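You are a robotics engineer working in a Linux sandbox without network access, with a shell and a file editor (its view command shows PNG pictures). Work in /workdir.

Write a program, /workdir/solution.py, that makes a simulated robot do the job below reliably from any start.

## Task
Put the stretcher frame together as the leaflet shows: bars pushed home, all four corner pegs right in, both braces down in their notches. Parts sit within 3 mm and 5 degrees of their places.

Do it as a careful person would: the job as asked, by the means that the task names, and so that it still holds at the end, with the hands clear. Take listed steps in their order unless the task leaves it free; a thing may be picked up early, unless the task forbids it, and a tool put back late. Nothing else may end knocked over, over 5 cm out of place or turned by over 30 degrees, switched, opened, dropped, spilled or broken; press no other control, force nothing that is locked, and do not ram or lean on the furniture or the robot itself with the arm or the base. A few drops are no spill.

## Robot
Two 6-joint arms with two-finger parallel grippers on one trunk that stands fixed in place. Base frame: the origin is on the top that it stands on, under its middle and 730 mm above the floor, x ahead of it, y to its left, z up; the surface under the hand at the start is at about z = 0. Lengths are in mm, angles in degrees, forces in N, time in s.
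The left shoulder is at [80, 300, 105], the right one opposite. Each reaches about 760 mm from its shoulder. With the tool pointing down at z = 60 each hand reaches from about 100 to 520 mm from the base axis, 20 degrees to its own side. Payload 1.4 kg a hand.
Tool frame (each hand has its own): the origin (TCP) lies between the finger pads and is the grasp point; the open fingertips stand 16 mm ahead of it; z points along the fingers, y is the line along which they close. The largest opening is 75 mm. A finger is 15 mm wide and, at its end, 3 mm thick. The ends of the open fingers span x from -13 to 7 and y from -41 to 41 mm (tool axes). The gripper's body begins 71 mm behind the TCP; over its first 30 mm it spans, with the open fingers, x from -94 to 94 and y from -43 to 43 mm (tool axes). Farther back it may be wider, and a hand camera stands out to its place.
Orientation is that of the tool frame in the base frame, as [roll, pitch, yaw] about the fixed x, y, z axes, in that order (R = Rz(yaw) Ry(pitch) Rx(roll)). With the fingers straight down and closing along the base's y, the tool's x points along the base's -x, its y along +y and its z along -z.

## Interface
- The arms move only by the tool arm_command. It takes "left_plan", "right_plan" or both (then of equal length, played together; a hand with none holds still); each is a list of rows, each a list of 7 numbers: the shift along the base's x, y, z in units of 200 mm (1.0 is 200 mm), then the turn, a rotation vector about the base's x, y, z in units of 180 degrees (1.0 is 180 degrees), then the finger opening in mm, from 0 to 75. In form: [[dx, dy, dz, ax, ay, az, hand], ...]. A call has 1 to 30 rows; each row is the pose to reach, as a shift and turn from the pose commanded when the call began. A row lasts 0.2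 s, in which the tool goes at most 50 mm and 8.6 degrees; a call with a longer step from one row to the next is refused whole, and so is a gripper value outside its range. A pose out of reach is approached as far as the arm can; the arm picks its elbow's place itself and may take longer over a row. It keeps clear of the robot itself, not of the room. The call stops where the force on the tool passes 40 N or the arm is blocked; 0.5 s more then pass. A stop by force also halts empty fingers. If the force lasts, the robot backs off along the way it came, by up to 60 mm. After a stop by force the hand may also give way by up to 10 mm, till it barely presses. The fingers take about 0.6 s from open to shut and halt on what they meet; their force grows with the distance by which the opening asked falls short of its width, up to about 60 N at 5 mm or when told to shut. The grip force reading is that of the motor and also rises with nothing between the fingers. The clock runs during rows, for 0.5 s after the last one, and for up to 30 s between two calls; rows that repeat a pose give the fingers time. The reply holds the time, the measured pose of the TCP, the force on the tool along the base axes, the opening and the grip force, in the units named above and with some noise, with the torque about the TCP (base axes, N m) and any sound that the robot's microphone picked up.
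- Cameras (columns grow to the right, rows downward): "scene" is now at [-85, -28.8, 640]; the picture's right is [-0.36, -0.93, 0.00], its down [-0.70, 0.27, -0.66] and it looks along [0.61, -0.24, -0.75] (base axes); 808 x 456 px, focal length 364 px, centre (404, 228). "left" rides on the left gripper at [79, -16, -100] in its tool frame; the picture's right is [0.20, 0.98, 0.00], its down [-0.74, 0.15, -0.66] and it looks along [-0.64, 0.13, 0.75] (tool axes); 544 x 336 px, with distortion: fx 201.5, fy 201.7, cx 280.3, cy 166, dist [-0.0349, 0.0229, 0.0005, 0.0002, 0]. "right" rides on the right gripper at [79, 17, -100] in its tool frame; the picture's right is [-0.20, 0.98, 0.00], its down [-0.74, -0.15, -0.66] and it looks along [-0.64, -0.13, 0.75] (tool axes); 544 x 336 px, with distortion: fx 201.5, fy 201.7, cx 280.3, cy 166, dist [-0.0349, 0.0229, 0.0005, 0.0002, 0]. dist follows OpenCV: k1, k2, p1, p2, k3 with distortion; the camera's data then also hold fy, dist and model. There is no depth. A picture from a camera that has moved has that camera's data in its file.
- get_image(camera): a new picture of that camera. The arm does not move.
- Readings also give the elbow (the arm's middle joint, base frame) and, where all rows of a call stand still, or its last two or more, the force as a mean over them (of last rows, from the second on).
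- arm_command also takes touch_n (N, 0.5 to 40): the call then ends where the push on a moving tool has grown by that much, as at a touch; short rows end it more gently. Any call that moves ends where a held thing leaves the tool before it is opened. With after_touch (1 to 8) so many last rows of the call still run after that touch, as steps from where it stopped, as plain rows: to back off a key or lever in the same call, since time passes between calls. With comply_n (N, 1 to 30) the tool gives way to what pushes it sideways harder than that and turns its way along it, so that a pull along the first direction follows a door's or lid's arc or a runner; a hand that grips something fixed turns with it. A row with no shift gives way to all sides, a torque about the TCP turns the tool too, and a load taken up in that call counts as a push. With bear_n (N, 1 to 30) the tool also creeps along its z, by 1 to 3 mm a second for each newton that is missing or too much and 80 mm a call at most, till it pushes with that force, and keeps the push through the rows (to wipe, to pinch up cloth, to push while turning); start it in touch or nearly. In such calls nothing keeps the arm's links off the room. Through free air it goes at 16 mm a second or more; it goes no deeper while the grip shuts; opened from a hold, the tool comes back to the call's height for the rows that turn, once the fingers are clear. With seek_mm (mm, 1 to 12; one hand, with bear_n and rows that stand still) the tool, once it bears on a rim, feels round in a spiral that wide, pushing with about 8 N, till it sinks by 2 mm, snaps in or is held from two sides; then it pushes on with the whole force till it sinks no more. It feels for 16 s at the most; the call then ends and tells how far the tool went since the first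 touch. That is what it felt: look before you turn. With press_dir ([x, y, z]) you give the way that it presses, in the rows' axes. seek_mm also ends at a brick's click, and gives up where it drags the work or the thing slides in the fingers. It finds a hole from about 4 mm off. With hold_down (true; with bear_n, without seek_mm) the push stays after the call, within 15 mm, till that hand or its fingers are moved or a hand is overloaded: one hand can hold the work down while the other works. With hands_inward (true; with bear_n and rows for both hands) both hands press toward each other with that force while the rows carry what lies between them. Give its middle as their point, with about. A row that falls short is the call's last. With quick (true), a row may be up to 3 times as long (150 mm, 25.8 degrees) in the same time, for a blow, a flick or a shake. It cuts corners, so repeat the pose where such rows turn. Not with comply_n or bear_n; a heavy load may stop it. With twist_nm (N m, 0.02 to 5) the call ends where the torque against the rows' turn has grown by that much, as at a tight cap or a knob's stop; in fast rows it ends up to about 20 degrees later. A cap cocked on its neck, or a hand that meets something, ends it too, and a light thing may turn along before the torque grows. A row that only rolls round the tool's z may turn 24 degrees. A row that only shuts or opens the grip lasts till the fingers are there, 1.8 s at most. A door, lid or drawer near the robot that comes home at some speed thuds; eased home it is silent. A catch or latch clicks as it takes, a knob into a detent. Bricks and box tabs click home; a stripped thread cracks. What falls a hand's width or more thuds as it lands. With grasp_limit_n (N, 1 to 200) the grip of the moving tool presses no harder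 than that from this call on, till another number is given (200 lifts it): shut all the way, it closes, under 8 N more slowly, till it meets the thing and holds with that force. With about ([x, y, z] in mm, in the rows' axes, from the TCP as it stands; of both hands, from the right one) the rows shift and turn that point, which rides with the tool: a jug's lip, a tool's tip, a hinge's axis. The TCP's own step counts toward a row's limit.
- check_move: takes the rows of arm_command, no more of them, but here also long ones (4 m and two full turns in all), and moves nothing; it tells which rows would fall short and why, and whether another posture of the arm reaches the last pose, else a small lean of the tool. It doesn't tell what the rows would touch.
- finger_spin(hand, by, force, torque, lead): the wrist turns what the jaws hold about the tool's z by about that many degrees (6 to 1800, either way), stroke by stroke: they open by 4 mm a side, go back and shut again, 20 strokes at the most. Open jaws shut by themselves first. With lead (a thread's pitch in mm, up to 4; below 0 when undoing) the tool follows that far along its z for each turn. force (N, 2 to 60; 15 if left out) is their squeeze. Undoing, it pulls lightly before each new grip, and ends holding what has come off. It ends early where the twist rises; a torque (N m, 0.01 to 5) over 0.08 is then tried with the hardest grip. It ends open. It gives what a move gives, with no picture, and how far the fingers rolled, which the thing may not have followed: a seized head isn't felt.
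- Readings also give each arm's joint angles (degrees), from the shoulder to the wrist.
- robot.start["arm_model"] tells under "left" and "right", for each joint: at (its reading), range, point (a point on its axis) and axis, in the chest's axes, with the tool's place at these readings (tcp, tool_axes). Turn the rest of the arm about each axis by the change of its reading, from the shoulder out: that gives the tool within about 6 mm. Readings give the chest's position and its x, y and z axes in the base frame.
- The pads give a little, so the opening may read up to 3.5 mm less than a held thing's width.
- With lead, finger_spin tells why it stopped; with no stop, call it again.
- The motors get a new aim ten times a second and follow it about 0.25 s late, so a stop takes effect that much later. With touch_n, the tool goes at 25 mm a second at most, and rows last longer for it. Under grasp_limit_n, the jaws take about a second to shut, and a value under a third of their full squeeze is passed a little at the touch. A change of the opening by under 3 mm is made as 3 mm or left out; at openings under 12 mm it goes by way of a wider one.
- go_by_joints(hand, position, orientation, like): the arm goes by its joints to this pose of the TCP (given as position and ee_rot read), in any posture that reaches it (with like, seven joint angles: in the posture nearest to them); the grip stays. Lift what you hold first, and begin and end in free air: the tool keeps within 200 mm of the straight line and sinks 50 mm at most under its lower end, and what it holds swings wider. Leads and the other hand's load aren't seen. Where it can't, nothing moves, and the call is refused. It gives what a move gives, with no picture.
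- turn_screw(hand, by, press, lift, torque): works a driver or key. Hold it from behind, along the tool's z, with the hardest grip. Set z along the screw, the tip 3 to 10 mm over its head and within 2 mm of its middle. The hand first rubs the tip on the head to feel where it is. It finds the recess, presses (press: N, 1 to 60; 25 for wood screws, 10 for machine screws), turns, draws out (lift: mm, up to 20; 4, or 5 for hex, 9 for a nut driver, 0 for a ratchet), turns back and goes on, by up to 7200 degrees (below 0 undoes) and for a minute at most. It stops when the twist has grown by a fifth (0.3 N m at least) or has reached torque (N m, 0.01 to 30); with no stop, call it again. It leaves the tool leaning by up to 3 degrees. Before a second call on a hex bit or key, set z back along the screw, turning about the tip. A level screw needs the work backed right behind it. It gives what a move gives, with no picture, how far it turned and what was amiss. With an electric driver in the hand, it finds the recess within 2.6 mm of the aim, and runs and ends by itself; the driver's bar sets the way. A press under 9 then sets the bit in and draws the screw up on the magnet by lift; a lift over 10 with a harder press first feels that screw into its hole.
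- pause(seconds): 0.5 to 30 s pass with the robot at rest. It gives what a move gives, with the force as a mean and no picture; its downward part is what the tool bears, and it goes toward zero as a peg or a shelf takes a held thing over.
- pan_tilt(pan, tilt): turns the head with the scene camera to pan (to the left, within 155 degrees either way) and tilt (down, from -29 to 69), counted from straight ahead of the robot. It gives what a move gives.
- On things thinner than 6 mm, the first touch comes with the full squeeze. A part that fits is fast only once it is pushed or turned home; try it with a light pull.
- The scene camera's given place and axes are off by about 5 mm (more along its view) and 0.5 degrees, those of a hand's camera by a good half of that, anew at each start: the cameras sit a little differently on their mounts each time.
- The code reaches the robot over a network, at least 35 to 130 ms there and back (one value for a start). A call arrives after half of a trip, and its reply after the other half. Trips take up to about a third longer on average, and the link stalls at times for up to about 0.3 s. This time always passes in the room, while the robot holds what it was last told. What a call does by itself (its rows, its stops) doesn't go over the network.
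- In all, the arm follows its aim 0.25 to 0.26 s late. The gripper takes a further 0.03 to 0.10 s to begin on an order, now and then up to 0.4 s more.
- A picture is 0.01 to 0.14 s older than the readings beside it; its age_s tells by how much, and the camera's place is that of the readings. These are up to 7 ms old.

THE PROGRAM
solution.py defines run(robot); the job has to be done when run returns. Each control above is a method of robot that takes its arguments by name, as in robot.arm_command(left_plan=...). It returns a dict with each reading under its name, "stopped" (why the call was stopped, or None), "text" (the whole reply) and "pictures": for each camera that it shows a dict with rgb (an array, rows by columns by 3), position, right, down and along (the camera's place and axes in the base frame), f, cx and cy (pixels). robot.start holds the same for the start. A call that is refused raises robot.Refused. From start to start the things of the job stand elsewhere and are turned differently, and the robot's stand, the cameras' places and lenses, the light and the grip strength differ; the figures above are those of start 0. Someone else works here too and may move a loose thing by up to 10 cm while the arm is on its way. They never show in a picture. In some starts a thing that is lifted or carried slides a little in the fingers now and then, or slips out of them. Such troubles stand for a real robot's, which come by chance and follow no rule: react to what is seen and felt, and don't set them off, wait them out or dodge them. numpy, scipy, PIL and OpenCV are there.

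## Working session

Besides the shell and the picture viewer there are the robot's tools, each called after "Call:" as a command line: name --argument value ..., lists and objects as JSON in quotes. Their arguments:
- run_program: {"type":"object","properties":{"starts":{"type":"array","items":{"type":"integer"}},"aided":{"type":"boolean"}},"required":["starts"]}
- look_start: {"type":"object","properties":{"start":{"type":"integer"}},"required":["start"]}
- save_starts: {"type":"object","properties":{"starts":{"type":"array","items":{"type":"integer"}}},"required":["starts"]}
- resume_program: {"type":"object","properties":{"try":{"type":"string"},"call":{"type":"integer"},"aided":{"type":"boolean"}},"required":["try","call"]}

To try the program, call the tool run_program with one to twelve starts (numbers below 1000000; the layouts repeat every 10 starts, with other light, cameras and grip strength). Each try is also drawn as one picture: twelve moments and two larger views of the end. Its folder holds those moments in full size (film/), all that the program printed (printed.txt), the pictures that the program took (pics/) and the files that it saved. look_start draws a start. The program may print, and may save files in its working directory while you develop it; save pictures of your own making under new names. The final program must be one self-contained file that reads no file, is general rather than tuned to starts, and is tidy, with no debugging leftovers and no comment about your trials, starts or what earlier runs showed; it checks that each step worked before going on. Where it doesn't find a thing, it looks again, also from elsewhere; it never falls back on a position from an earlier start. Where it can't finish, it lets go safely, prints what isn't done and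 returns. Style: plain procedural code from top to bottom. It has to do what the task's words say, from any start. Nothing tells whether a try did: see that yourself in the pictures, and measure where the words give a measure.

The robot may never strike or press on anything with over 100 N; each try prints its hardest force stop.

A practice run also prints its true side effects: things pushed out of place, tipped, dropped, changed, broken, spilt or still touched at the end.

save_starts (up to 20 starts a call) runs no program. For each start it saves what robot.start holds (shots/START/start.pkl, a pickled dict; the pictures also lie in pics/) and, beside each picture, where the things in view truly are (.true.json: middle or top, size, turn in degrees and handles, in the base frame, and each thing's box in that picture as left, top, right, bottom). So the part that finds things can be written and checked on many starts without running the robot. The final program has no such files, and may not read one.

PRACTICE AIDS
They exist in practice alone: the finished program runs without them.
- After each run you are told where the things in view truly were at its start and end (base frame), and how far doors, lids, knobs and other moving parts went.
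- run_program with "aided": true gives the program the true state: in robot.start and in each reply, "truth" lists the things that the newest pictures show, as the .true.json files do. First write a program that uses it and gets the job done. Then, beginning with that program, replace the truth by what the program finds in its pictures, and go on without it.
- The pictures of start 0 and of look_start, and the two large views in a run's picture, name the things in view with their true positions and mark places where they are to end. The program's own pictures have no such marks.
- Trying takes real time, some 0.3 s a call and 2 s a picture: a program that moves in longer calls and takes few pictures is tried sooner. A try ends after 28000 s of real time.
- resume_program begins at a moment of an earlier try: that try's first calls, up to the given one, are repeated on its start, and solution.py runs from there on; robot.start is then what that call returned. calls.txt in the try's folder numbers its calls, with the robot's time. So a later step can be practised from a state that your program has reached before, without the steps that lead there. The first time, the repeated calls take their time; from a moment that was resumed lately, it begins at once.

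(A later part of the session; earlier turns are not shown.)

```bash
cd /workdir && cat src/40_arm.py src/45_search.py
```

```text
# ---------------------------------------------------------------- the arms
# "Read" poses are those of the motors; "true" poses are those that the hand's camera shows.

JOINTS = [0, 1, 3, 4, 5, 6]
BACKLASH = np.array([.15, 0, 0, 0, .14, .05])  # degrees either way, of the joints that gravity doesn't preload
FLEX = .04  # how far a link gives, as a share of its motor's lag
DOWN = np.diag([-1., 1, -1])


class Trouble(Exception):
    """A step went wrong."""


def read_pose(reply, hand):
    return pose(reply[hand + "_position"], Rotation.from_euler("xyz", reply[hand + "_ee_rot"], degrees=True).as_matrix())


def new_arm(robot, hand):
    start = robot.start
    model, chest = start["arm_model"][hand], np.round(start["chest position"]) * Z
    pick = lambda key: np.array(model[key], float)[JOINTS]
    arm = SimpleNamespace(robot=robot, hand=hand, zero=pick("at"), limits=pick("range"), points=pick("point") + chest, axes=unit(pick("axis")),
                          tool=pose(model["tcp"] + chest, Rotation.from_matrix(np.transpose(model["tool_axes"])).as_matrix()),
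                          lag=np.outer((1, -1), (.55, 1.2, 1., .85, .85, .85)), way=np.zeros(6), taken_up=np.zeros(6), sightings=[], learned=None,
                          load=None, grip=75., mount=inverse(read_pose(start, hand)) @ camera_pose(start["pictures"][hand]))
    arm.aim = arm.motors = np.array(start[hand + "_joint angles"])[JOINTS]
    take_reading(arm, start)
    return arm


def links(arm, q):
    """The tool's pose at these joint angles, and each joint's place and axis."""
    R, t, points, axes = np.eye(3), np.zeros(3), np.zeros((6, 3)), np.zeros((6, 3))
    for i in range(6):
        points[i], axes[i] = R @ arm.points[i] + t, R @ arm.axes[i]
        R = R @ turn(arm.axes[i], q[i] - arm.zero[i])
        t = points[i] - R @ arm.points[i]
    return pose(t, R) @ arm.tool, points, axes


def forward(arm, q):
    """The tool's pose at these joint angles, and its motion (mm, degrees) per degree of each joint."""
    T, points, axes = links(arm, q)
    return T, np.vstack([np.radians(np.cross(axes, T[:3, 3] - points)).T, axes.T])


def joints_for(arm, goal, q=None):
    """The joint angles for a read pose, or None if it is beyond the arm's length."""
    if q is None:
        bearing = np.degrees(np.arctan2(*(goal[:2, 3] - arm.points[0, :2])[::-1])) * arm.axes[0, 2]
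        q = np.array([bearing, 25, 85, 60, 90, 0])
        q[5] = yaw_of(inverse(forward(arm, q)[0]) @ goal) * np.sign(arm.axes[5] @ arm.tool[:3, 2])
    scale = np.array([1, 1, 1, 4, 4, 4])
    for _ in range(25):
        T, J = forward(arm, q)
        miss, J = gap(goal, T) * scale, J * scale[:, None]
        if norm(miss) < .01:
            return q
        step = np.linalg.solve(J.T @ J + .001 * np.eye(6), J.T @ miss)
        q = q + step * min(1, 20 / np.abs(step).max())
    return None


def leeway(arm, q):
    """Degrees left to the nearest joint stop or to a stretched elbow."""
    return -1 if q is None else min((q - arm.limits[:, 0]).min(), (arm.limits[:, 1] - q).min(), q[2] - 22)


def take_reading(arm, reply):
    """Takes the joints' angles from a reply: the motors', less what backlash and flex have swallowed."""
    angles = np.array(reply[arm.hand + "_joint angles"])[JOINTS]
    motors = joints_for(arm, read_pose(reply, arm.hand), angles)
    motors = angles if motors is None else motors
    arm.taken_up, arm.motors = np.clip(arm.taken_up + motors - arm.motors, -BACKLASH, BACKLASH), motors
    arm.q = motors - arm.taken_up - FLEX * np.clip(arm.aim - motors, -4, 4)
    arm.read = forward(arm, arm.q)[0]
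    arm.opening, arm.force = reply[arm.hand + "_opening"], np.array(reply[arm.hand + "_ft_force"])


# The difference between true and read poses is learned from the pictures, as a Gaussian process over postures and time.

def error_terms(arm, q):
    T, J = forward(arm, q)
    base = np.eye(6)
    base[:3, 3:] = np.radians(np.cross(np.eye(3), T[:3, 3] - arm.points[0])).T
    return np.c_[J * 1.5, base * (6, 6, 3, 1, 1, 1), np.kron(np.eye(2), T[:3, :3]) * (1, 1, 1, .4, .4, .4)], J


def error_covariance(a, b):
    """a, b: (joint angles, count of the sighting, fixed terms, Jacobians), each an array over sightings."""
    apart = (((a[0][:, None] - b[0][None]) * (1, 1, 1, 1, 1, .4)) ** 2).sum(2)
    drift = .5 ** 2 * np.exp(-apart / 5000) + .14 ** 2 * np.exp(-np.sqrt(apart) / 20 - np.abs(a[1][:, None] - b[1][None]) / 2)
    rows = lambda terms: terms.reshape(6 * len(terms), -1)
    return rows(a[2]) @ rows(b[2]).T + np.kron(drift, np.ones((6, 6))) * (rows(a[3]) @ rows(b[3]).T)


def learn_error(arm, true, spread):
    count = arm.sightings[-1][1] + 1 if arm.sightings else 0
    arm.sightings = arm.sightings[-69:] + [(arm.q, count, *error_terms(arm, arm.q), gap(true, arm.read), spread)]
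    columns = [np.array(c) for c in zip(*arm.sightings)]
    covariance = error_covariance(columns, columns)
    for i, noise in enumerate(columns[5]):
        covariance[6 * i:6 * i + 6, 6 * i:6 * i + 6] += noise + spread_of(.1, .1, .1, .04, .04, .04)
    arm.learned = columns, np.linalg.solve(covariance, columns[4].ravel()), covariance


def error_at(arm, q):
    if arm.learned is None:
        return np.zeros(6)
    columns, weights, _ = arm.learned
    here = [np.array([c]) for c in (q, columns[1][-1], *error_terms(arm, q))]
    return error_covariance(here, columns) @ weights


def error_spread(arm):
    """How unsure the tool's true pose is before the next sighting."""
    here = [np.array([c]) for c in (arm.q, arm.sightings[-1][1] + 1 if arm.sightings else 0, *error_terms(arm, arm.q))]
    spread = error_covariance(here, here)
    if arm.learned is not None:
        link = error_covariance(here, arm.learned[0])
        spread = spread - link @ np.linalg.solve(arm.learned[2], link.T)
    return spread


def true_pose(arm):
    return nudged(arm.read, error_at(arm, arm.q))


def joints_for_true(arm, goal, q=None):
    for _ in range(2):
        rough = joints_for(arm, goal, q) if q is None else q
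        q = None if rough is None else joints_for(arm, nudged(goal, -error_at(arm, rough)), rough)
        if q is None:
            return None
    return q


def send(arm, aims, rest=3):
    """Plays these joint aims, one a row, and holds the last for `rest` rows more."""
    rows, last = [], arm.aim
    for aim in aims:
        aim = np.clip(aim, arm.limits[:, 0] + .3, arm.limits[:, 1] - .3)
        step = gap(forward(arm, aim)[0], forward(arm, last)[0])
        count = int(max(norm(step[:3]) / 42, norm(step[3:]) / 7.5)) + 1
        rows += list(np.linspace(last, aim, count + 1)[1:])
        last = aim
    rows += [last] * rest
    for first in range(0, len(rows), 30):
        origin = forward(arm, arm.aim)[0]
        plan = [[*(gap(forward(arm, q)[0], origin) / (200, 200, 200, 180, 180, 180)).tolist(), arm.grip] for q in rows[first:first + 30]]
        reply = arm.robot.arm_command(**{arm.hand + "_plan": plan})
        arm.aim = rows[first:first + 30][-1]
        take_reading(arm, reply)
        if arm.load and arm.grip == 0 and arm.opening < 4:
            arm.load.held, arm.load.lost, arm.load = False, True, None
            reply = {"stopped": "what it held has slipped out"}
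        if reply["stopped"]:
            arm.aim = arm.motors
            raise Trouble(f"the {arm.hand} arm stopped: {reply['stopped']}")


def lag_for(arm, way):
    return np.where(way > 0, arm.lag[0], np.where(way < 0, arm.lag[1], arm.aim - arm.q))


def follow(arm, path, free=True, rest=4):
    """Takes the joints along the path, aiming ahead of each by as much as its friction holds it back."""
    aims, turning_point, begin = [], arm.q.copy(), arm.q.copy()
    way = np.zeros(6)
    for q in path:
        goes = np.abs(q - turning_point) > np.where((q - turning_point) * way > 0, 0, .06)
        way = np.where(goes, np.sign(q - turning_point), way)
        turning_point = np.where(goes, q, turning_point)
        aims.append(turning_point + lag_for(arm, way))
    last_leg = path[-1] - (path[-6] if len(path) > 5 else begin)
    send(arm, aims, rest)
    arm.way = np.where(way != 0, way, arm.way)
    if free:
        for j in np.flatnonzero((last_leg * way > .5) & (np.abs(arm.q - path[-1]) < 1)):
            arm.lag[int(way[j] < 0), j] += .3 * (path[-1][j] - arm.q[j])


def trim(arm, q, slack, point=(0, 0, 0), rounds=5):
    """Works the joints through their friction till a point of the tool is within `slack` (3 mm, 3 degrees) of where the angles q put it."""
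    goal = forward(arm, q)[0] @ pose(point)
    for _ in range(rounds):
        miss = gap(goal, arm.read @ pose(point)) / slack
        if max(norm(miss[:3]), norm(miss[3:])) < 1 or np.abs(arm.aim - arm.q).max() > 3:
            return
        J = forward(arm, arm.q)[1]
        J[:3] += np.radians(np.cross(J[3:].T, arm.read[:3, :3] @ point)).T
        J /= np.array(slack)[:, None]
        best, step = np.inf, None
        for chosen in range(1, 64):
            used = (chosen >> np.arange(6)) & 1
            trial = np.linalg.solve((J * used).T @ (J * used) + .05 * np.eye(6), (J * used).T @ miss)
            unsure = np.array([.08, .13, .13, .08, .06, .08]) * used * np.where(trial * arm.way > 0, 1, 1.6)
            cost = ((miss - J @ trial) ** 2).sum() + ((J * unsure) ** 2).sum()
            if cost < best:
                best, step = cost, trial
        way = np.sign(step) * (np.abs(step) > .01)
        onward = arm.aim + step + np.abs(way) * (way * BACKLASH - arm.taken_up)
        aim = np.where((way * arm.way > 0) | (way == 0), onward, arm.q + step + .85 * lag_for(arm, way))
        DEBUG_TRIM(arm, step, way, aim)
        arm.way = np.where(way != 0, way, arm.way)
        send(arm, [(arm.aim + aim) / 2, aim], 3)


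def straight_path(arm, q, end, pace):
    """Joint angles that take the tool straight from those given to a read pose, `pace` mm a row; None if the arm can't."""
    begin, least = forward(arm, q)[0], min(leeway(arm, q), 0)
    step, path = gap(end, begin), []
    for share in np.linspace(0, 1, int(max(norm(step[:3]), 4 * norm(step[3:])) / pace) + 2)[1:]:
        q = joints_for(arm, nudged(begin, share * step), q)
        if q is None or leeway(arm, q) < least - .5:
            return None
        path.append(q)
    return path


def glide(arm, goal, pace=8, free=True):
    """Takes the tool to a true pose, in a straight line if it can; gives the joint angles that belong to it."""
    end = joints_for_true(arm, goal)
    if leeway(arm, end) < 0:
        raise Trouble(f"the arm can't reach {goal[:3, 3].round()}")
    path = straight_path(arm, arm.q, forward(arm, end)[0], pace)
    if path is None:
        path = list(np.linspace(arm.q, end, int(6 * np.abs(end - arm.q).max() / pace) + 2)[1:])
    follow(arm, path, free)
    return end


def set_grip(arm, opening):
    if opening != arm.grip:
        arm.grip = float(opening)
        send(arm, [], 5)


def take_up_aim(arm):
    """Brings the arm's commanded pose, which no reading tells, to a known one just above where the tool is."""
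    for rise in (6, 2, 0):
        T = lifted(arm.read, rise)
        q = joints_for(arm, T, arm.q)
        if leeway(arm, q) > 0:
            angles = Rotation.from_matrix(T[:3, :3]).as_euler("xyz", degrees=True)
            reply = arm.robot.go_by_joints(hand=arm.hand, position=T[:3, 3].tolist(), orientation=angles.tolist())
            arm.aim = q
            take_reading(arm, reply)
            return


# ---------------------------------------------------------------- searching pictures for the board and the parts

def scene_view(robot, arms):
    """A new picture of the head's camera, with the pixels that the arms cover marked."""
    picture = robot.get_image(camera="scene")["pictures"]["scene"]
    view = make_view(picture, camera_pose(picture))
    for arm in arms:
        tool, points, _ = links(arm, arm.q)
        chain = np.vstack([points[0] * (1, 1, 0), points[1:], place_of(tool, [(-30, 0, -85), (70, 0, -115), (-10, 0, -70), (0, 0, -15)])])
        if arm.load and arm.load.kind != "peg":
            chain = np.vstack([chain, place_of(tool @ arm.in_hand, [(-120, 0, 0), (120, 0, 0)])])
        for centre in place_of(inverse(view.camera), np.linspace(chain[:-1], chain[1:], 12).reshape(-1, 3)):
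            if centre[2] > 60:
                cv2.circle(view.hidden, project(view, centre[None])[0].astype(int).tolist(), int(56 * view.f[0] * norm(centre) / centre[2] ** 2), 1, -1)
    return view


def ground_grid(origin, half_x, half_y, cell):
    """Points of the plane z = 0 of a pose, as rows by columns by 3."""
    x, y = np.meshgrid(np.arange(-half_x, half_x + 1, cell), np.arange(-half_y, half_y + 1, cell))
    return place_of(origin, np.dstack([x, y, 0 * x]))


def tones_at(view, points):
    """The colours that the picture shows at a grid of points; not a number where they are out of sight."""
    local = place_of(inverse(view.camera), points.reshape(-1, 3))
    pixels = project(view, local)
    tone = cv2.remap(view.tone, pixels.reshape(*points.shape[:2], 2).astype(np.float32), None, cv2.INTER_LINEAR)
    tone[~(in_sight(view, pixels) & (local[:, 2] > 30)).reshape(points.shape[:2])] = np.nan
    return tone


def covers(part, points, margin=0):
    """Which points lie over or under the part."""
    local = np.abs(place_of(inverse(part.pose), points))
    length, width = SIZES[part.kind][:2]
    return (local[..., 0] < length / 2 + margin) & (local[..., 1] < width / 2 + margin)


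def best_rectangle(evidence, grid, length, width, weights):
    """The score and flat pose of the best rectangle; `weights` tells what the evidence within each margin about it counts."""
    cell = norm(grid[0, 1] - grid[0, 0])
    middle = (np.array(evidence.shape[::-1]) - 1) / 2
    side = int(2 * norm(middle)) + 1
    size = lambda margin: tuple(2 * round((mm / 2 + margin) / cell) for mm in (length, width))
    total = lambda image, margin: cv2.boxFilter(image, -1, size(margin), normalize=False, borderType=cv2.BORDER_CONSTANT)
    best = (-np.inf, None, 0)
    for angle in np.arange(0, 180, 1.5):
        warp = cv2.getRotationMatrix2D(tuple(middle), angle, 1)
        warp[:, 2] += side / 2 - middle
        turned = cv2.warpAffine(evidence.astype(np.float32), warp, (side, side))
        _, score, _, at = cv2.minMaxLoc(sum(weight * total(turned, margin) for margin, weight in weights.items()))
        if score > best[0]:
            best = (score, cv2.invertAffineTransform(warp) @ (at[0] - .5, at[1] - .5, 1), angle)
    score, (column, row), angle = best
    across, down = grid[0, 1] - grid[0, 0], grid[1, 0] - grid[0, 0]
    return score * cell ** 2, flat_pose(*(grid[0, 0] + column * across + row * down), angle + np.degrees(np.arctan2(across[1], across[0])))


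def find_board(view):
    """The grey board on the wooden table, or None."""
    grid = ground_grid(pose((400, 0, BOARD_TOP)), 360, 960, 6)
    warmth = tones_at(view, grid)[..., 1]
    if np.isfinite(warmth).mean() < .1:
        return None
    evidence = np.nan_to_num(np.clip((np.nanpercentile(warmth[:, :70], 75) - .33 - warmth) / .12, -1, 1))
    _, where = best_rectangle(evidence, grid, *SIZES["board"][:2], {-24: -1, 0: 2, 24: -1})
    board = Part("board", flat_pose(*where[:2, 3], 0, wrap(yaw_of(where) - 90, 180) + 90), lying(12, 1.5))
    fit(view, [board], spread_of(.01, .01, 4, .3, .3, .01), view.camera[:3, 3])
    return board if board.seen > 60 and board.share > .5 else None


def evidence_of(kind, views, board, grid):
    """For each point of the grid: up to 1 where a part of this kind shows over it, down to -1 where none does."""
    total, on_board = np.zeros(grid.shape[:2]), covers(board, grid, -4)
    for view in views:
        low, high = (tones_at(view, grid + z * Z) for z in (2, SIZES[kind][2] - 1))
        ground = low[on_board & np.isfinite(low[..., 0])]
        if len(ground) < 500:
            continue
        grey = np.median(ground[ground[:, 1] < np.percentile(ground[:, 1], 70)], axis=0)
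        channel, step = (2, .14) if kind == "holder" else (1, .2)
        total += np.nan_to_num(np.clip((np.minimum(low, high)[..., channel] - grey[channel] - step) / step * 1.7, -1, 1))
    return np.clip(total, -1, 1) * (on_board | (kind == "holder"))


def search(views, board, known, kinds):
    """Rough poses of parts of these kinds, as (kind, pose, share of it that shows), apart from the parts that are known."""
    grid = ground_grid(lifted(board.pose, BOARD_TOP), 480, 210, 3)
    evidence = {kind: evidence_of(kind, views, board, grid) for kind in kinds}
    free, kinds, found = np.ones(grid.shape[:2]), list(kinds), []
    for part in known:
        free[covers(part, grid, 3) & (part.kind != "peg")] = 0
    best = {kind: (np.inf, None) for kind in kinds}
    while kinds:
        fresh = set()
        while (kind := max(kinds, key=lambda k: best[k][0])) not in fresh:
            best[kind] = best_rectangle(evidence[kind] * free, grid, *SIZES[kind][:2], {0: 1.5, 6: -.5})
            fresh.add(kind)
        inside = covers(Part(kind, best[kind][1], None), grid)
        found.append((kind, best[kind][1], (evidence[kind] * free)[inside].mean()))
        free[cv2.dilate(inside.astype(np.uint8), np.ones((3, 3))) > 0] = 0
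        kinds.remove(kind)
    return found
```

```bash
cd /workdir && cat src/50_look.py src/60_hand.py
```

```text
# ---------------------------------------------------------------- keeping track of the parts

def spread_about(frame, spread, part):
    """A spread that is given in a frame's axes and about its origin, in the base's axes and about the part's origin."""
    change = np.kron(np.eye(2), frame[:3, :3])
    change[:3, 3:] = np.radians(np.cross(frame[:3, :3].T, part.pose[:3, 3] - frame[:3, 3])).T
    return change @ spread @ change.T


def unsettle(parts, mm, degrees):
    for part in parts:
        part.spread = part.spread + lying(mm, degrees)


def expect_parts(work, tool):
    """Sets where each part should be by now, and how unsure that is."""
    arm = work.arm
    for part in work.parts[1:]:
        if part.held:
            part.pose = tool @ arm.in_hand
            part.spread = spread_about(tool, arm.play, part)
        elif part.seat:
            part.pose, part.spread, part.lost = part.seat[0].pose @ part.seat[1], spread_of(1, 1, .1, .3, .3, .01), part.seat[0].lost
        else:
            unsettle([part], .15, .06)


def look(work, *needed):
    """Fits the parts to a new picture of the hand's camera, and so learns where the hand truly is.

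    Parts that don't match are first given more room to have moved, and then left out."""
    arm = work.arm
    picture, tool = arm.robot.get_image(camera=arm.hand)["pictures"][arm.hand], true_pose(arm)
    expect_parts(work, tool)
    parts = [part for part in work.parts if not part.lost]
    before = [(part, part.pose, part.spread) for part in parts]
    doubt, seen, astray = 2 * error_spread(arm) + spread_of(2, 2, 1.5, .6, .6, .6), tool, []
    for attempt in range(4):
        for part, where, spread in before:
            part.pose, part.spread = seen @ arm.in_hand if part.held else where, spread
        for part in astray:
            if attempt == 2:
                part.spread = part.spread + (spread_about(seen, spread_of(5, .3, 4, .5, 8, .5), part) if part.held else lying(7, 3))
            if attempt == 3:
                part.lost = not part.held and (part in needed or part.seen > 60 and part.share < .3)
        view = make_view(picture, seen @ arm.mount)
        hide_gripper(view, arm.mount, arm.opening)
        spread = fit(view, [part for part in parts if not part.lost], doubt, seen[:3, 3], ignored=astray if attempt == 3 else ())
        seen = view.camera @ inverse(arm.mount)
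        DEBUG(work, view, parts, gap(seen, tool), picture)
        astray = [part for part in parts[1:] if part.seen > 15 and part.share < .6 and (not part.seat or part in needed)]
        if not astray:
            break
    if sum(part.seen * part.share for part in parts if not part.held and not part.lost) < 40:
        raise Trouble("the hand's camera shows too little of what should be there")
    learn_error(arm, seen, spread)
    if arm.load:
        arm.in_hand = inverse(seen) @ arm.load.pose
    for part in needed:
        if part.lost:
            raise Trouble(f"the {part.kind} isn't where it was")


def post(work, bearing, reach=330, height=135):
    """The tool pointing down, high over the board, at this bearing from the arm's foot."""
    R = turn(Z, bearing)
    return pose(work.arm.points[0] * (1, 1, 0) + R @ (reach, 0, height), R @ DOWN)


def scene_views(work):
    """Pictures of the head's camera with the arm to one side and then to the other, so that one shows what the other hides."""
    arm, views = work.arm, []
    for bearing in sorted((-42, 42), key=lambda b: abs(b - arm.q[0])):
        glide(arm, post(work, bearing), 30)
        views.append(scene_view(arm.robot, work.arms))
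    return views


def find_parts(work, kinds):
    """Searches the board for parts of these kinds; gives those that were found."""
    views = scene_views(work)
    known = [part for part in work.parts if not part.lost and not part.held]
    for view in views:
        fit(view, [replace(part) for part in known], spread_of(5, 5, 6, .5, .5, .5), view.camera[:3, 3])
    found = [Part(kind, where, lying(4, 1.5)) for kind, where, shows in search(views, work.board, known[1:], kinds) if shows > .25]
    matches = np.zeros((len(found), 2))
    for view in views:
        fit(view, [replace(part) for part in known] + found, spread_of(.5, .5, .5, .05, .05, .05), view.camera[:3, 3], False)
        matches += np.reshape([(part.seen, part.seen * part.share) for part in found], (-1, 2))
        DEBUG(work, view, found, 0)
    for part in found:
        part.spread = lying(2.5, .8)
    return [part for part, (seen, matched) in zip(found, matches) if seen > 25 and matched > .6 * seen]


def find_lost(work):
    """Searches for the parts that weren't where they should be."""
    for _ in range(3):
        lost = [part for part in work.parts if part.lost and part.kind != "peg"]
        if not lost:
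            return
        rise(work)
        for found in find_parts(work, [part.kind for part in lost]):
            part = min((part for part in lost if part.lost and part.kind == found.kind), key=lambda part: norm(part.pose[:3, 3] - found.pose[:3, 3]))
            off_from(found, part.pose)
            part.pose, part.spread, part.lost = found.pose, found.spread, False
    raise Trouble(f"the {lost[0].kind} is nowhere to be seen")


# ---------------------------------------------------------------- taking, setting down and pushing

ROUGH, FINE = (1.5, 1.5, 1.2, 1, 1, 1), (.7, .7, .7, .5, .5, .3)
CLEAR = BOARD_TOP + 48  # what is this high passes over everything
HALF_TURN = pose(rotation=turn(Z, 180))


def grasp_pose(along, tilt, tips):
    """The tool on a part, its camera toward the part's -x, leaning by `tilt`, with the fingertips `tips` over the part's underside."""
    R = turn(Y, -tilt) @ DOWN
    tip = FINGER[3:5] @ R.T
    return pose((along - tip[:, 0].mean(), 0, tips - tip[:, 2].min()), R)


def reach_to(arm, *poses):
    """The least leeway that the joints have in these true poses."""
    least = np.inf
    for T in poses:
        least = min(least, leeway(arm, joints_for_true(arm, T)))
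        if least < 0:
            break
    return least


def can_carry(arm, pick, place, lift, leave=1.5):
    """Whether the tool reaches both poses and can cross from one to the other, `lift` higher, in a straight line."""
    over = lifted(pick, lift), lifted(place, lift)
    if reach_to(arm, *over, pick, place) < leave:
        return False
    return straight_path(arm, joints_for_true(arm, over[0]), forward(arm, joints_for_true(arm, over[1]))[0], 60) is not None


def go(work, goal, pace=8, slack=None, point=(0, 0, 0)):
    q = glide(work.arm, goal, pace)
    if slack:
        trim(work.arm, q, slack, point)


def high_over(arm, tool):
    """The tool's pose lifted till it and its load pass over everything, or as far as the arm can."""
    points = place_of(tool, FINGER[3:5])
    if arm.load:
        points = np.vstack([points, place_of(tool @ arm.in_hand, SHAPES[arm.load.kind].edges[:, :3])])
    lifts = np.linspace(max(CLEAR - points[:, 2].min(), 0), 0, 17)
    return lifted(tool, next((mm for mm in lifts if reach_to(arm, lifted(tool, mm)) > 1), 0))


def rise(work):
    here = true_pose(work.arm)
    high = high_over(work.arm, here)
    if high[2, 3] > here[2, 3] + 4:
        go(work, high, 4 if work.arm.load else 8)


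def travel(work, goal, opening=None):
    """Rises, crosses over everything and stops over the goal."""
    rise(work)
    if opening is not None:
        work.arm.grip = float(opening)
    go(work, high_over(work.arm, goal), 25)


def servo(work, aim, needed, slack, point=(0, 0, 0), rounds=4):
    """Brings the tool to the pose that `aim` gives for the parts as last seen; looks and corrects till it is within the slack."""
    arm = work.arm
    for _ in range(rounds):
        if norm(gap(aim(), true_pose(arm))[:3]) > 3:
            go(work, aim(), 6)
        q = joints_for_true(arm, aim(), arm.q)
        if q is not None:
            trim(arm, q, slack, point)
        look(work, *needed)
        miss = gap(aim() @ pose(point), true_pose(arm) @ pose(point)) / slack
        if max(norm(miss[:3]), norm(miss[3:])) < 1.3:
            return
    if norm(miss[:3] * slack[:3]) > 4:
        raise Trouble("the hand doesn't get to where it should")


def approach(work, aim, needed, opening, over, slack):
    """Brings the hand down to the pose that `aim` gives, with a stop `over` mm above it; the needed parts are watched on the way."""
    travel(work, aim(), opening)
    look(work, *needed)
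    servo(work, lambda: lifted(aim(), over), needed, ROUGH)
    go(work, lifted(aim(), over / 2), 5)
    look(work, *needed)
    servo(work, aim, needed, slack)


def pick_up(work, part, grasp):
    arm, (_, width, height) = work.arm, SIZES[part.kind]
    approach(work, lambda: part.pose @ grasp, [part], width + 22, height + 3, FINE if part.kind == "peg" else ROUGH)
    set_grip(arm, 0)
    if abs(arm.opening + 1.5 - width) > 4:
        grasped = arm.opening
        set_grip(arm, width + 22)
        part.lost = True
        raise Trouble(f"the fingers shut to {grasped} mm, not on the {part.kind}")
    arm.load, part.held, part.seat, arm.in_hand = part, True, None, inverse(true_pose(arm)) @ part.pose
    arm.play = spread_of(.3, .5, .3, .5, 1, .1) if part.kind == "peg" else spread_of(.5, 1, .5, 1, 1, 1)
    look(work)


def sink(work, mm):
    """Lowers the hand slowly and straight from where it is."""
    glide(work.arm, lifted(true_pose(work.arm), -mm), 1.5, False)


def let_go(work):
    """Opens the fingers off what they hold, which is taken to stand where it is."""
    arm, part = work.arm, work.arm.load
    part.pose = true_pose(arm) @ arm.in_hand
    arm.load, part.held = None, False
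    set_grip(arm, SIZES[part.kind][1] + 16)


def lay_flat(part, height=BOARD_TOP):
    part.pose, part.spread = flat_pose(*part.pose[:2, 3], height, yaw_of(part.pose)), lying(1.5, .7)


def fingers_fit(work, part, along):
    """Whether the open fingers find room beside the part."""
    half = SIZES[part.kind][1] / 2
    points = place_of(part.pose, [(along + x, s * (half + y), 0) for x in (-12, 0, 12) for y in (8, 17) for s in (-1, 1)])
    return not any(covers(other, points, 1).any() for other in work.parts[1:] if other is not part and not other.lost)


def plan_carry(work, part, goal, best, lift):
    """A grasp on the part and the goal, turned end for end or not, that the arm can manage; the nearer to `best` along it, the better."""
    end = min(SIZES[part.kind][0] / 2 - 35, 115) - 15 * (part.kind == "short bar")
    alongs = [s * a for a in np.linspace(26, end, 5) for s in (-1, 1)] + [best]
    options = sorted((abs(along - best) + 1.5 * abs(tilt), along, tilt) for along in alongs for tilt in range(-20, 41, 10))
    for _, along, tilt in options:
        for flip in (np.eye(4), HALF_TURN):
            grasp = flip @ grasp_pose(along, tilt, 2.5 if "brace" in part.kind else 4)
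            for place in (goal @ flip, goal @ flip @ HALF_TURN):
                if fingers_fit(work, part, along * flip[0, 0]) and can_carry(work.arm, part.pose @ grasp, place @ grasp, lift):
                    return grasp, inverse(goal) @ place
    return None


def bring(work, aim, needed):
    """Lifts the part in the hand and carries it over the pose that `aim` gives."""
    rise(work)
    look(work)
    travel(work, aim(0))
    look(work, *needed)


def set_down(work, part, goal, needed):
    """Sets the part in the hand down on the board, at the pose that `goal` gives."""
    arm = work.arm
    aim = lambda mm: lifted(goal(), mm) @ inverse(arm.in_hand)
    bring(work, aim, needed)
    servo(work, lambda: aim(24), needed, ROUGH)
    servo(work, lambda: aim(3), needed, FINE, arm.in_hand[:3, 3])
    sink(work, part.pose[2, 3] - goal()[2, 3] + .5)
    let_go(work)
    lay_flat(part)
    rise(work)
    look(work, *needed, part)


def push_pose(tilt, tips, face):
    """The tool with the fingers' fronts against the plane x = 0, of a face this high, to push toward -x."""
    tool = grasp_pose(0, tilt, tips)
    front = place_of(tool, np.linspace(FINGER[2], FINGER[1], 60))
    return pose((-front[front[:, 2] <= face, 0].min(), 0, 0)) @ tool


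def push(work, part, contact, distance, opening=70, tips=4, room=5):
    """Slides a part by so far with the fingers' fronts; `contact` gives the pose on its face whose -x is the way to go."""
    arm = work.arm
    for tilt in range(0, 41, 5):
        tool = push_pose(tilt, tips, BAR_TOP)
        aim = lambda mm: contact() @ pose((-mm, 0, 0)) @ tool
        if reach_to(arm, lifted(aim(-room), BAR_TOP + 12 - tips), aim(-room), aim(distance)) > 1.5:
            break
    else:
        raise Trouble(f"the hand can't get behind the {part.kind}")
    approach(work, lambda: aim(-room), [part], opening, BAR_TOP + 3 - tips, (.8, .8, 1, .7, .7, .2))
    end, back, way = aim(distance), aim(distance - room), -contact()[:3, 0]
    glide(arm, end, 2.5, False)
    glide(arm, back, 3, False)
    part.pose = pose(max(distance - 2, 0) * way) @ part.pose
    rise(work)
```

```bash
cd /workdir && cat src/70_job.py dev/dbg.py dev/e3.py mk
```

```text
# ---------------------------------------------------------------- the steps of the leaflet
# The frame's axes are those of the first long bar: x along it, y toward the second one.

PEG_SOCKETS = (-75, -25, 25, 75)
TENON = 36  # how far a bar slides to get home


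def bearing_of(arm, place):
    return np.degrees(np.arctan2(*(place - arm.points[0])[1::-1]))


def home_of(work, part):
    return work.first.pose @ part.home


def off_from(part, goal):
    """The part's pose in the goal's frame; it is the same end for end, so the nearer way round is taken."""
    if part.pose[:3, 0] @ goal[:3, 0] < 0:
        part.pose = part.pose @ HALF_TURN
    return inverse(goal) @ part.pose


def off_home(work, part):
    return off_from(part, home_of(work, part))


def at_home(work, part, mm=2.5):
    off = off_home(work, part)
    return not part.lost and not part.held and norm(off[:3, 3]) < mm and norm(rotvec(off[:3, :3])) < 2.5


def look_over(work):
    """Looks at the frame from two places above it."""
    for x in sorted((-50, 50), key=lambda x: norm(place_of(work.first.pose, (x, 0, 0)) - work.arm.read[:3, 3])):
        rise(work)
        work.arm.grip = 0. if work.arm.load else 12.
        go(work, work.first.pose @ flat_pose(x, 45, 105, 90) @ pose(rotation=DOWN), 25)
        look(work, work.first)
    DEBUG_FRAME(work)


def carry(work, part, goal, needed, best=-26):
    plan = plan_carry(work, part, goal(), best, 30)
    if plan is None:
        raise Trouble(f"the hand can't take the {part.kind} where it lies")
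    pick_up(work, part, plan[0])
    set_down(work, part, lambda: goal() @ plan[1], needed)


def lay_first_bar(work):
    """The first long bar lies along the board's near edge, near enough for the arm to reach the second one's place."""
    board, bar = work.board, work.first
    foot = place_of(inverse(board.pose), work.arm.points[0])
    spot = board.pose @ flat_pose(0, np.clip(foot[1] - 215, 125, 154), BOARD_TOP, 180)
    for _ in range(3):
        off = off_from(bar, spot)
        if abs(off[0, 3]) < 25 and abs(off[1, 3]) < 12 and abs(yaw_of(off)) < 5:
            return
        carry(work, bar, lambda: spot, [])
    raise Trouble("the first long bar doesn't lie where the frame can be built")


def outward(work, bar):
    """How far a short bar's near and far tenon lie outside their places."""
    return -np.sign(bar.home[0, 3]) * place_of(off_home(work, bar), [(-SHORT_HOLE, 0, 0), (SHORT_HOLE, 0, 0)])[:, 1]


def push_side(work, bar, along, way, distance, opening):
    """Pushes a short bar toward the frame's middle (way 1) or away from it (-1)."""
    side = -way * np.sign(bar.home[0, 3])
    push(work, bar, lambda: bar.pose @ flat_pose(along, side * BAR_HALF, 0, side * 90), distance, opening)
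    unsettle(work.bars, 1.5, .7)


def fit_short_bar(work, bar):
    """Lays the bar before its slot and slides it home by its notch; its far end is left a little wide, to meet the second long bar."""
    side = -np.sign(bar.home[0, 3])
    for _ in range(6):
        off, (near, far) = off_home(work, bar), outward(work, bar)
        lined_up = -.8 < near < 6 and abs(far - near) < 6 and -2 < off[0, 3] < TENON + 20
        if not lined_up:
            carry(work, bar, lambda: home_of(work, bar) @ flat_pose(TENON + 6, side * 1.8, 0, side * .3), [work.first], -68)
            continue
        if off[0, 3] > 1.5:
            square = lambda: pose(place_of(bar.pose, (-NOTCH_HALF, 0, 0)), home_of(work, bar)[:3, :3] @ turn(Z, side * .3))
            push(work, bar, square, off[0, 3] + 2, 20, NOTCH_FLOOR + 3, 2.8)
            unsettle([work.first, bar], 1.5, .6)
        elif far < .5:
            push_side(work, bar, 55, -1, 3 - far, 20)
        elif near + far > 5:
            push_side(work, bar, -30 if near > far else 30, 1, (near + far) / 2 - 1, 40)
        else:
            return
        look_over(work)
    raise Trouble("a short bar isn't home in the first long bar")


def push_second_bar(work, distance):
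    bar = work.second
    square = lambda: pose(place_of(bar.pose, (0, BAR_HALF, 0)), work.first.pose[:3, :3] @ turn(Z, 90))
    push(work, bar, square, distance)
    unsettle(work.bars, 1.5, .5)


def fit_second_bar(work):
    bar = work.second
    for _ in range(5):
        off = off_home(work, bar)
        middle = np.mean([place_of(inverse(work.first.pose) @ side.pose, (SHORT_HOLE, 0, 0))[0] for side in work.sides])
        lined_up = abs(off[0, 3] - middle) < 4 and abs(yaw_of(off)) < 3 and -3 < off[1, 3] < TENON + 20
        if not lined_up:
            carry(work, bar, lambda: home_of(work, bar) @ pose((middle, TENON + 5, 0)), work.sides)
        elif off[1, 3] > 1.5:
            push_second_bar(work, off[1, 3] + 3)
            look_over(work)
        else:
            return
    raise Trouble("the second long bar isn't home")


def close_joints(work):
    for bar in work.sides:
        side = -np.sign(bar.home[0, 3])
        square = lambda: pose(place_of(bar.pose, (0, side * BAR_HALF, 0)), home_of(work, bar)[:3, :3] @ turn(Z, side * 90))
        push(work, bar, square, max(outward(work, bar).mean(), 0) + 2.5)
        unsettle(work.bars, 1.5, .5)
        look_over(work)
    push_second_bar(work, 3)
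    look_over(work)


def upright(arm, place):
    """The tool's pose that holds the peg in it upright at this place, the hand facing away from the arm's foot."""
    tool = inverse(arm.in_hand)
    return flat_pose(*place, bearing_of(arm, place) - np.degrees(np.arctan2(-tool[0, 1], tool[1, 1]))) @ tool


def take_peg(work, peg, hole):
    arm = work.arm
    for tilt in range(15, 46, 5):
        at = lambda place: flat_pose(*place, bearing_of(arm, place)) @ grasp_pose(2, tilt, 2)
        if can_carry(arm, at(peg.pose[:3, 3]), at(hole), 36):
            return pick_up(work, peg, inverse(peg.pose) @ at(peg.pose[:3, 3]))
    raise Trouble("a peg is out of reach")


def fit_peg(work, peg, bar, x):
    arm = work.arm
    hole = lambda: place_of(bar.pose, (x, 0, BAR_TOP))
    take_peg(work, peg, hole())
    aim = lambda mm: upright(arm, hole() + mm * Z - PEG_TIP)
    tip = lambda: place_of(peg.pose, PEG_TIP) - hole()
    bring(work, aim, [bar])
    for _ in range(8):
        servo(work, lambda: aim(2), [bar], (.45, .45, 1, 2, 2, 3), place_of(arm.in_hand, PEG_TIP))
        print("hover", tip())
        sink(work, tip()[2] + 6)
        look(work, bar)
        print("peck", tip(), arm.force)
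        if tip()[2] < -3.5:
            break
    else:
        raise Trouble("a peg doesn't find its hole")
    for beyond in (1.5, 5, 9):
        sink(work, tip()[2] - PEG_TIP[2] + beyond)
        look(work, bar)
        print("down", tip(), arm.force)
        if tip()[2] < PEG_TIP[2] + 1:
            break
    let_go(work)
    peg.seat = (bar, pose((x, 0, BAR_TOP)))
    rise(work)
    look(work, bar, peg)


def brace_goal(work, brace):
    """Where a brace has to go: on the line between its two notches, with its lap where the other brace crosses."""
    short = brace.kind == "short brace"
    a, b = (bar.pose[:3, 3] for bar in ((work.first, work.second) if short else work.sides))
    line = flat_pose(*(a + b)[:2] / 2, BOARD_TOP + NOTCH_FLOOR, np.degrees(np.arctan2(b[1] - a[1], b[0] - a[0])))
    crossing = place_of(inverse(line), [part.pose[:3, 3] for part in (work.sides if short else work.braces[:1])]).mean(0)
    return line @ pose((crossing[0] / (2 if short else 1), 0 if short else np.clip(crossing[1] / 2, -.5, .5), 0))


def fit_brace(work, brace):
    arm = work.arm
    plan = plan_carry(work, brace, brace_goal(work, brace), -45, 40)
    if plan is None:
        raise Trouble(f"the hand can't take the {brace.kind} where it lies")
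    pick_up(work, brace, plan[0])
    goal = lambda: brace_goal(work, brace) @ plan[1]
    aim = lambda mm: lifted(goal(), mm) @ inverse(arm.in_hand)
    ends = lambda: place_of(inverse(goal()) @ brace.pose, [(-110, 0, 0), (110, 0, 0)]) - [(-110, 0, 0), (110, 0, 0)]
    bring(work, aim, [])
    for _ in range(8):
        servo(work, lambda: aim(13.5), [], (.5, .5, .8, .5, .4, .18), arm.in_hand[:3, 3])
        print("hover", ends().ravel())
        sink(work, ends()[:, 2].mean() - 6.5)
        look(work)
        print("peck", ends().ravel(), arm.force)
        if ends()[:, 2].max() < 9:
            break
    else:
        raise Trouble("a brace doesn't find its notches")
    for _ in range(6):
        if abs(ends()[0, 0]) > .4 or ends()[:, 2].max() < 6.5:
            servo(work, lambda: aim(2 if brace.kind == "short brace" else 7.2), [], (.4, .4, .8, .8, .4, .4), arm.in_hand[:3, 3], 3)
            print("hover2", ends().ravel())
        sink(work, ends()[:, 2].mean() + 1)
        look(work)
        print("down", ends().ravel(), arm.force)
        if ends()[:, 2].max() < 2 and (abs(ends()[0, 0]) < .7 or brace.kind == "long brace"):
            break
    else:
        raise Trouble(f"the {brace.kind} doesn't go down")
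    let_go(work)
    lay_flat(brace, BOARD_TOP + NOTCH_FLOOR)
    look_over(work)


def start_work(robot):
    arms = [new_arm(robot, hand) for hand in ("left", "right")]
    board = find_board(scene_view(robot, arms))
    board.spread = lying(0, 0)
    arm = min(arms, key=lambda a: norm(a.points[0] - board.pose[:3, 3]))
    arm.mount, _ = fit_mount(robot.start["pictures"][arm.hand], arm.mount, 75)
    work = SimpleNamespace(arm=arm, arms=arms, board=board, parts=[board])
    take_up_aim(arm)
    work.parts += find_parts(work, ["long bar", "long bar", "short bar", "short bar", "long brace", "short brace", "holder"])
    of_kind = lambda kind: [part for part in work.parts if part.kind == kind]
    work.first, work.second = sorted(of_kind("long bar"), key=lambda bar: norm(bar.pose[:3, 3] - place_of(board.pose, (0, 125, 0))))
    work.sides = sorted(of_kind("short bar"), key=lambda bar: -place_of(inverse(board.pose), bar.pose[:3, 3])[0])
    work.bars, work.braces, (work.holder,) = [work.first, *work.sides, work.second], of_kind("short brace") + of_kind("long brace"), of_kind("holder")
    for part, home in zip(work.bars + work.braces, [(0, 0, 0, 0), (-LONG_HOLE, SHORT_HOLE, 0, 90), (LONG_HOLE, SHORT_HOLE, 0, 90), (0, 2 * SHORT_HOLE, 0, 0),
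                                                    (0, SHORT_HOLE, NOTCH_FLOOR, 90), (0, SHORT_HOLE, NOTCH_FLOOR, 0)]):
        part.home = flat_pose(*home)
    work.pegs = [Part("peg", work.holder.pose @ pose((x, 0, HOLDER_TOP)), lying(1, 0)) for x in PEG_SOCKETS]
    for peg, x in zip(work.pegs, PEG_SOCKETS):
        peg.seat = (work.holder, pose((x, 0, HOLDER_TOP)))
    work.parts += work.pegs
    for bearing, reach in ((42, 330), (15, 270), (-15, 270), (-42, 330))[::1 if arm.q[0] > 0 else -1]:
        go(work, post(work, bearing, reach), 30)
        look(work)
    return work


import pickle, os, copy
np.set_printoptions(precision=1,suppress=True,linewidth=220)
class Log:
    def __init__(s, robot):
        s.r=robot; s.start=robot.start; s.Refused=robot.Refused; s.f=open('log.pkl','wb'); Log.n=0
        pickle.dump(('start',{},robot.start),s.f); s.f.flush()
    def __getattr__(s,name):
        def call(**kw):
            r=getattr(s.r,name)(**kw); Log.n+=1
            pickle.dump((name,kw,{k:v for k,v in r.items() if k!='pictures' or kw.get('camera')=='scene'}),s.f); s.f.flush()
            return r
        return call
def overlay(view,s=2):
    im=cv2.resize(view.rgb.astype(np.uint8)[:,:,::-1],None,fx=s,fy=s,interpolation=cv2.INTER_CUBIC)
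    if hasattr(view,'debug'):
        samples,offsets,match,motion,step,good=view.debug
        px=samples.pixels+samples.normals*(motion@step)[:,None]
        for p,g,w in zip(px,good,samples.weight):
            cv2.circle(im,tuple(np.round(((p+.5)*s-.5)*8).astype(int)),7,((0,200,0) if w>.5 else (200,200,0)) if g else (0,0,255),-1,cv2.LINE_AA,3)
    return im
def NAME(work,p):
    if not hasattr(work,'pegs'): return p.kind
    for n,q in zip(['A','S0','S1','B','sb','lb','h','p0','p1','p2','p3','bd'],work.bars+work.braces+[work.holder]+work.pegs+[work.board]):
        if q is p: return n
    return p.kind
def DEBUG(work,view,parts,d,picture=None):
    arm=work.arm
    if picture is not None:
        with open('looks.pkl','ab') as f: pickle.dump((Log.n,{**picture,'rgb':cv2.imencode('.jpg',picture['rgb'],[1,97])[1]},view.camera,[{**vars(p),'seat':None,'name':NAME(work,p)} for p in parts],arm.mount,arm.opening,d,error_spread(arm)),f)
    os.makedirs('ov',exist_ok=True)
    cv2.imwrite(f'ov/{Log.n:04d}.jpg',overlay(view),[1,85])
    with open('looks.txt','a') as f: print(f'  [{Log.n}] look',d,' '.join(f'{NAME(work,p)}:{p.seen:.0f}/{p.share:.1f}' for p in parts if p.seen>12),file=f)
def xyy(T): return np.r_[T[:2,3],yaw_of(T)]
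def DEBUG_FRAME(work):
    print('frame A',xyy(work.first.pose),*[f'{NAME(work,p)} {xyy(o).round(2).tolist()}' for p in work.bars[1:]+work.braces for o in [off_home(work,p)] if norm(o[:3,3])<70])
_print=print
def print(*a,**k):
    if 'file' in k: return _print(*a,**k)
    _print(f'[{Log.n}]',*a)
    with open('looks.txt','a') as f: _print(f'[{Log.n}]',*a,file=f)
def SAVE(work,name):
    robots=[a.robot for a in work.arms]
    for a in work.arms: a.robot=None
    ids={id(p):i for i,p in enumerate(work.parts)}
    class P(pickle.Pickler):
        def persistent_id(s,o): return ids.get(id(o))
    with open(f'ck_{name}.pkl','wb') as f:
        pickle.dump(len(ids),f); P(f).dump((Log.n,work,[vars(p) for p in work.parts]))
    for a,r in zip(work.arms,robots): a.robot=r
    print('checkpoint',name)
def LOAD(robot,path):
    f=open(path,'rb'); parts=[Part(None,None,None) for _ in range(pickle.load(f))]
    class U(pickle.Unpickler):
        def persistent_load(s,i): return parts[i]
    Log.n,work,fields=U(f).load()
    for p,v in zip(parts,fields): vars(p).update(v)
    for a in work.arms: a.robot=robot
    return work
def DEBUG_TRIM(arm,step,way,aim):
    with open('trims.pkl','ab') as f: pickle.dump((Log.n,arm.q,arm.aim,arm.way,arm.taken_up,arm.lag.copy(),step,aim),f)

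def run(robot):
    robot=Log(robot); work=start_work(robot); arm=work.arm
    steps=[('A',lambda:lay_first_bar(work))]+[(f'S{i}',lambda b=b:fit_short_bar(work,b)) for i,b in enumerate(work.sides)]
    steps+=[('B',lambda:fit_second_bar(work)),('closed',lambda:close_joints(work))]
    steps+=[(f'p{i}',lambda peg=peg,c=c:fit_peg(work,peg,*c)) for i,(peg,c) in enumerate(zip(sorted(work.pegs,key=lambda p:p.pose[0,3]),[(b,x) for b in (work.first,work.second) for x in (-LONG_HOLE,LONG_HOLE)]))]
    steps+=[('pegs',lambda:look_over(work))]+[(f'b{i}',lambda b=b:fit_brace(work,b)) for i,b in enumerate(work.braces)]
    for name,step in steps:
        for k in range(3):
            try:
                find_lost(work); step(); SAVE(work,name); break
            except Trouble as t:
                print('TROUBLE',name,t); SAVE(work,f'T{Log.n}')
                if arm.load or 'peg' in str(t) or k==2: scene_view(robot,work.arms); return
                rise(work); take_up_aim(arm)
#!/bin/bash
cd /workdir; cat src/[0-9]*.py dev/dbg.py dev/$1.py > solution.py; python3 -m py_compile solution.py; rm -rf __pycache__
```

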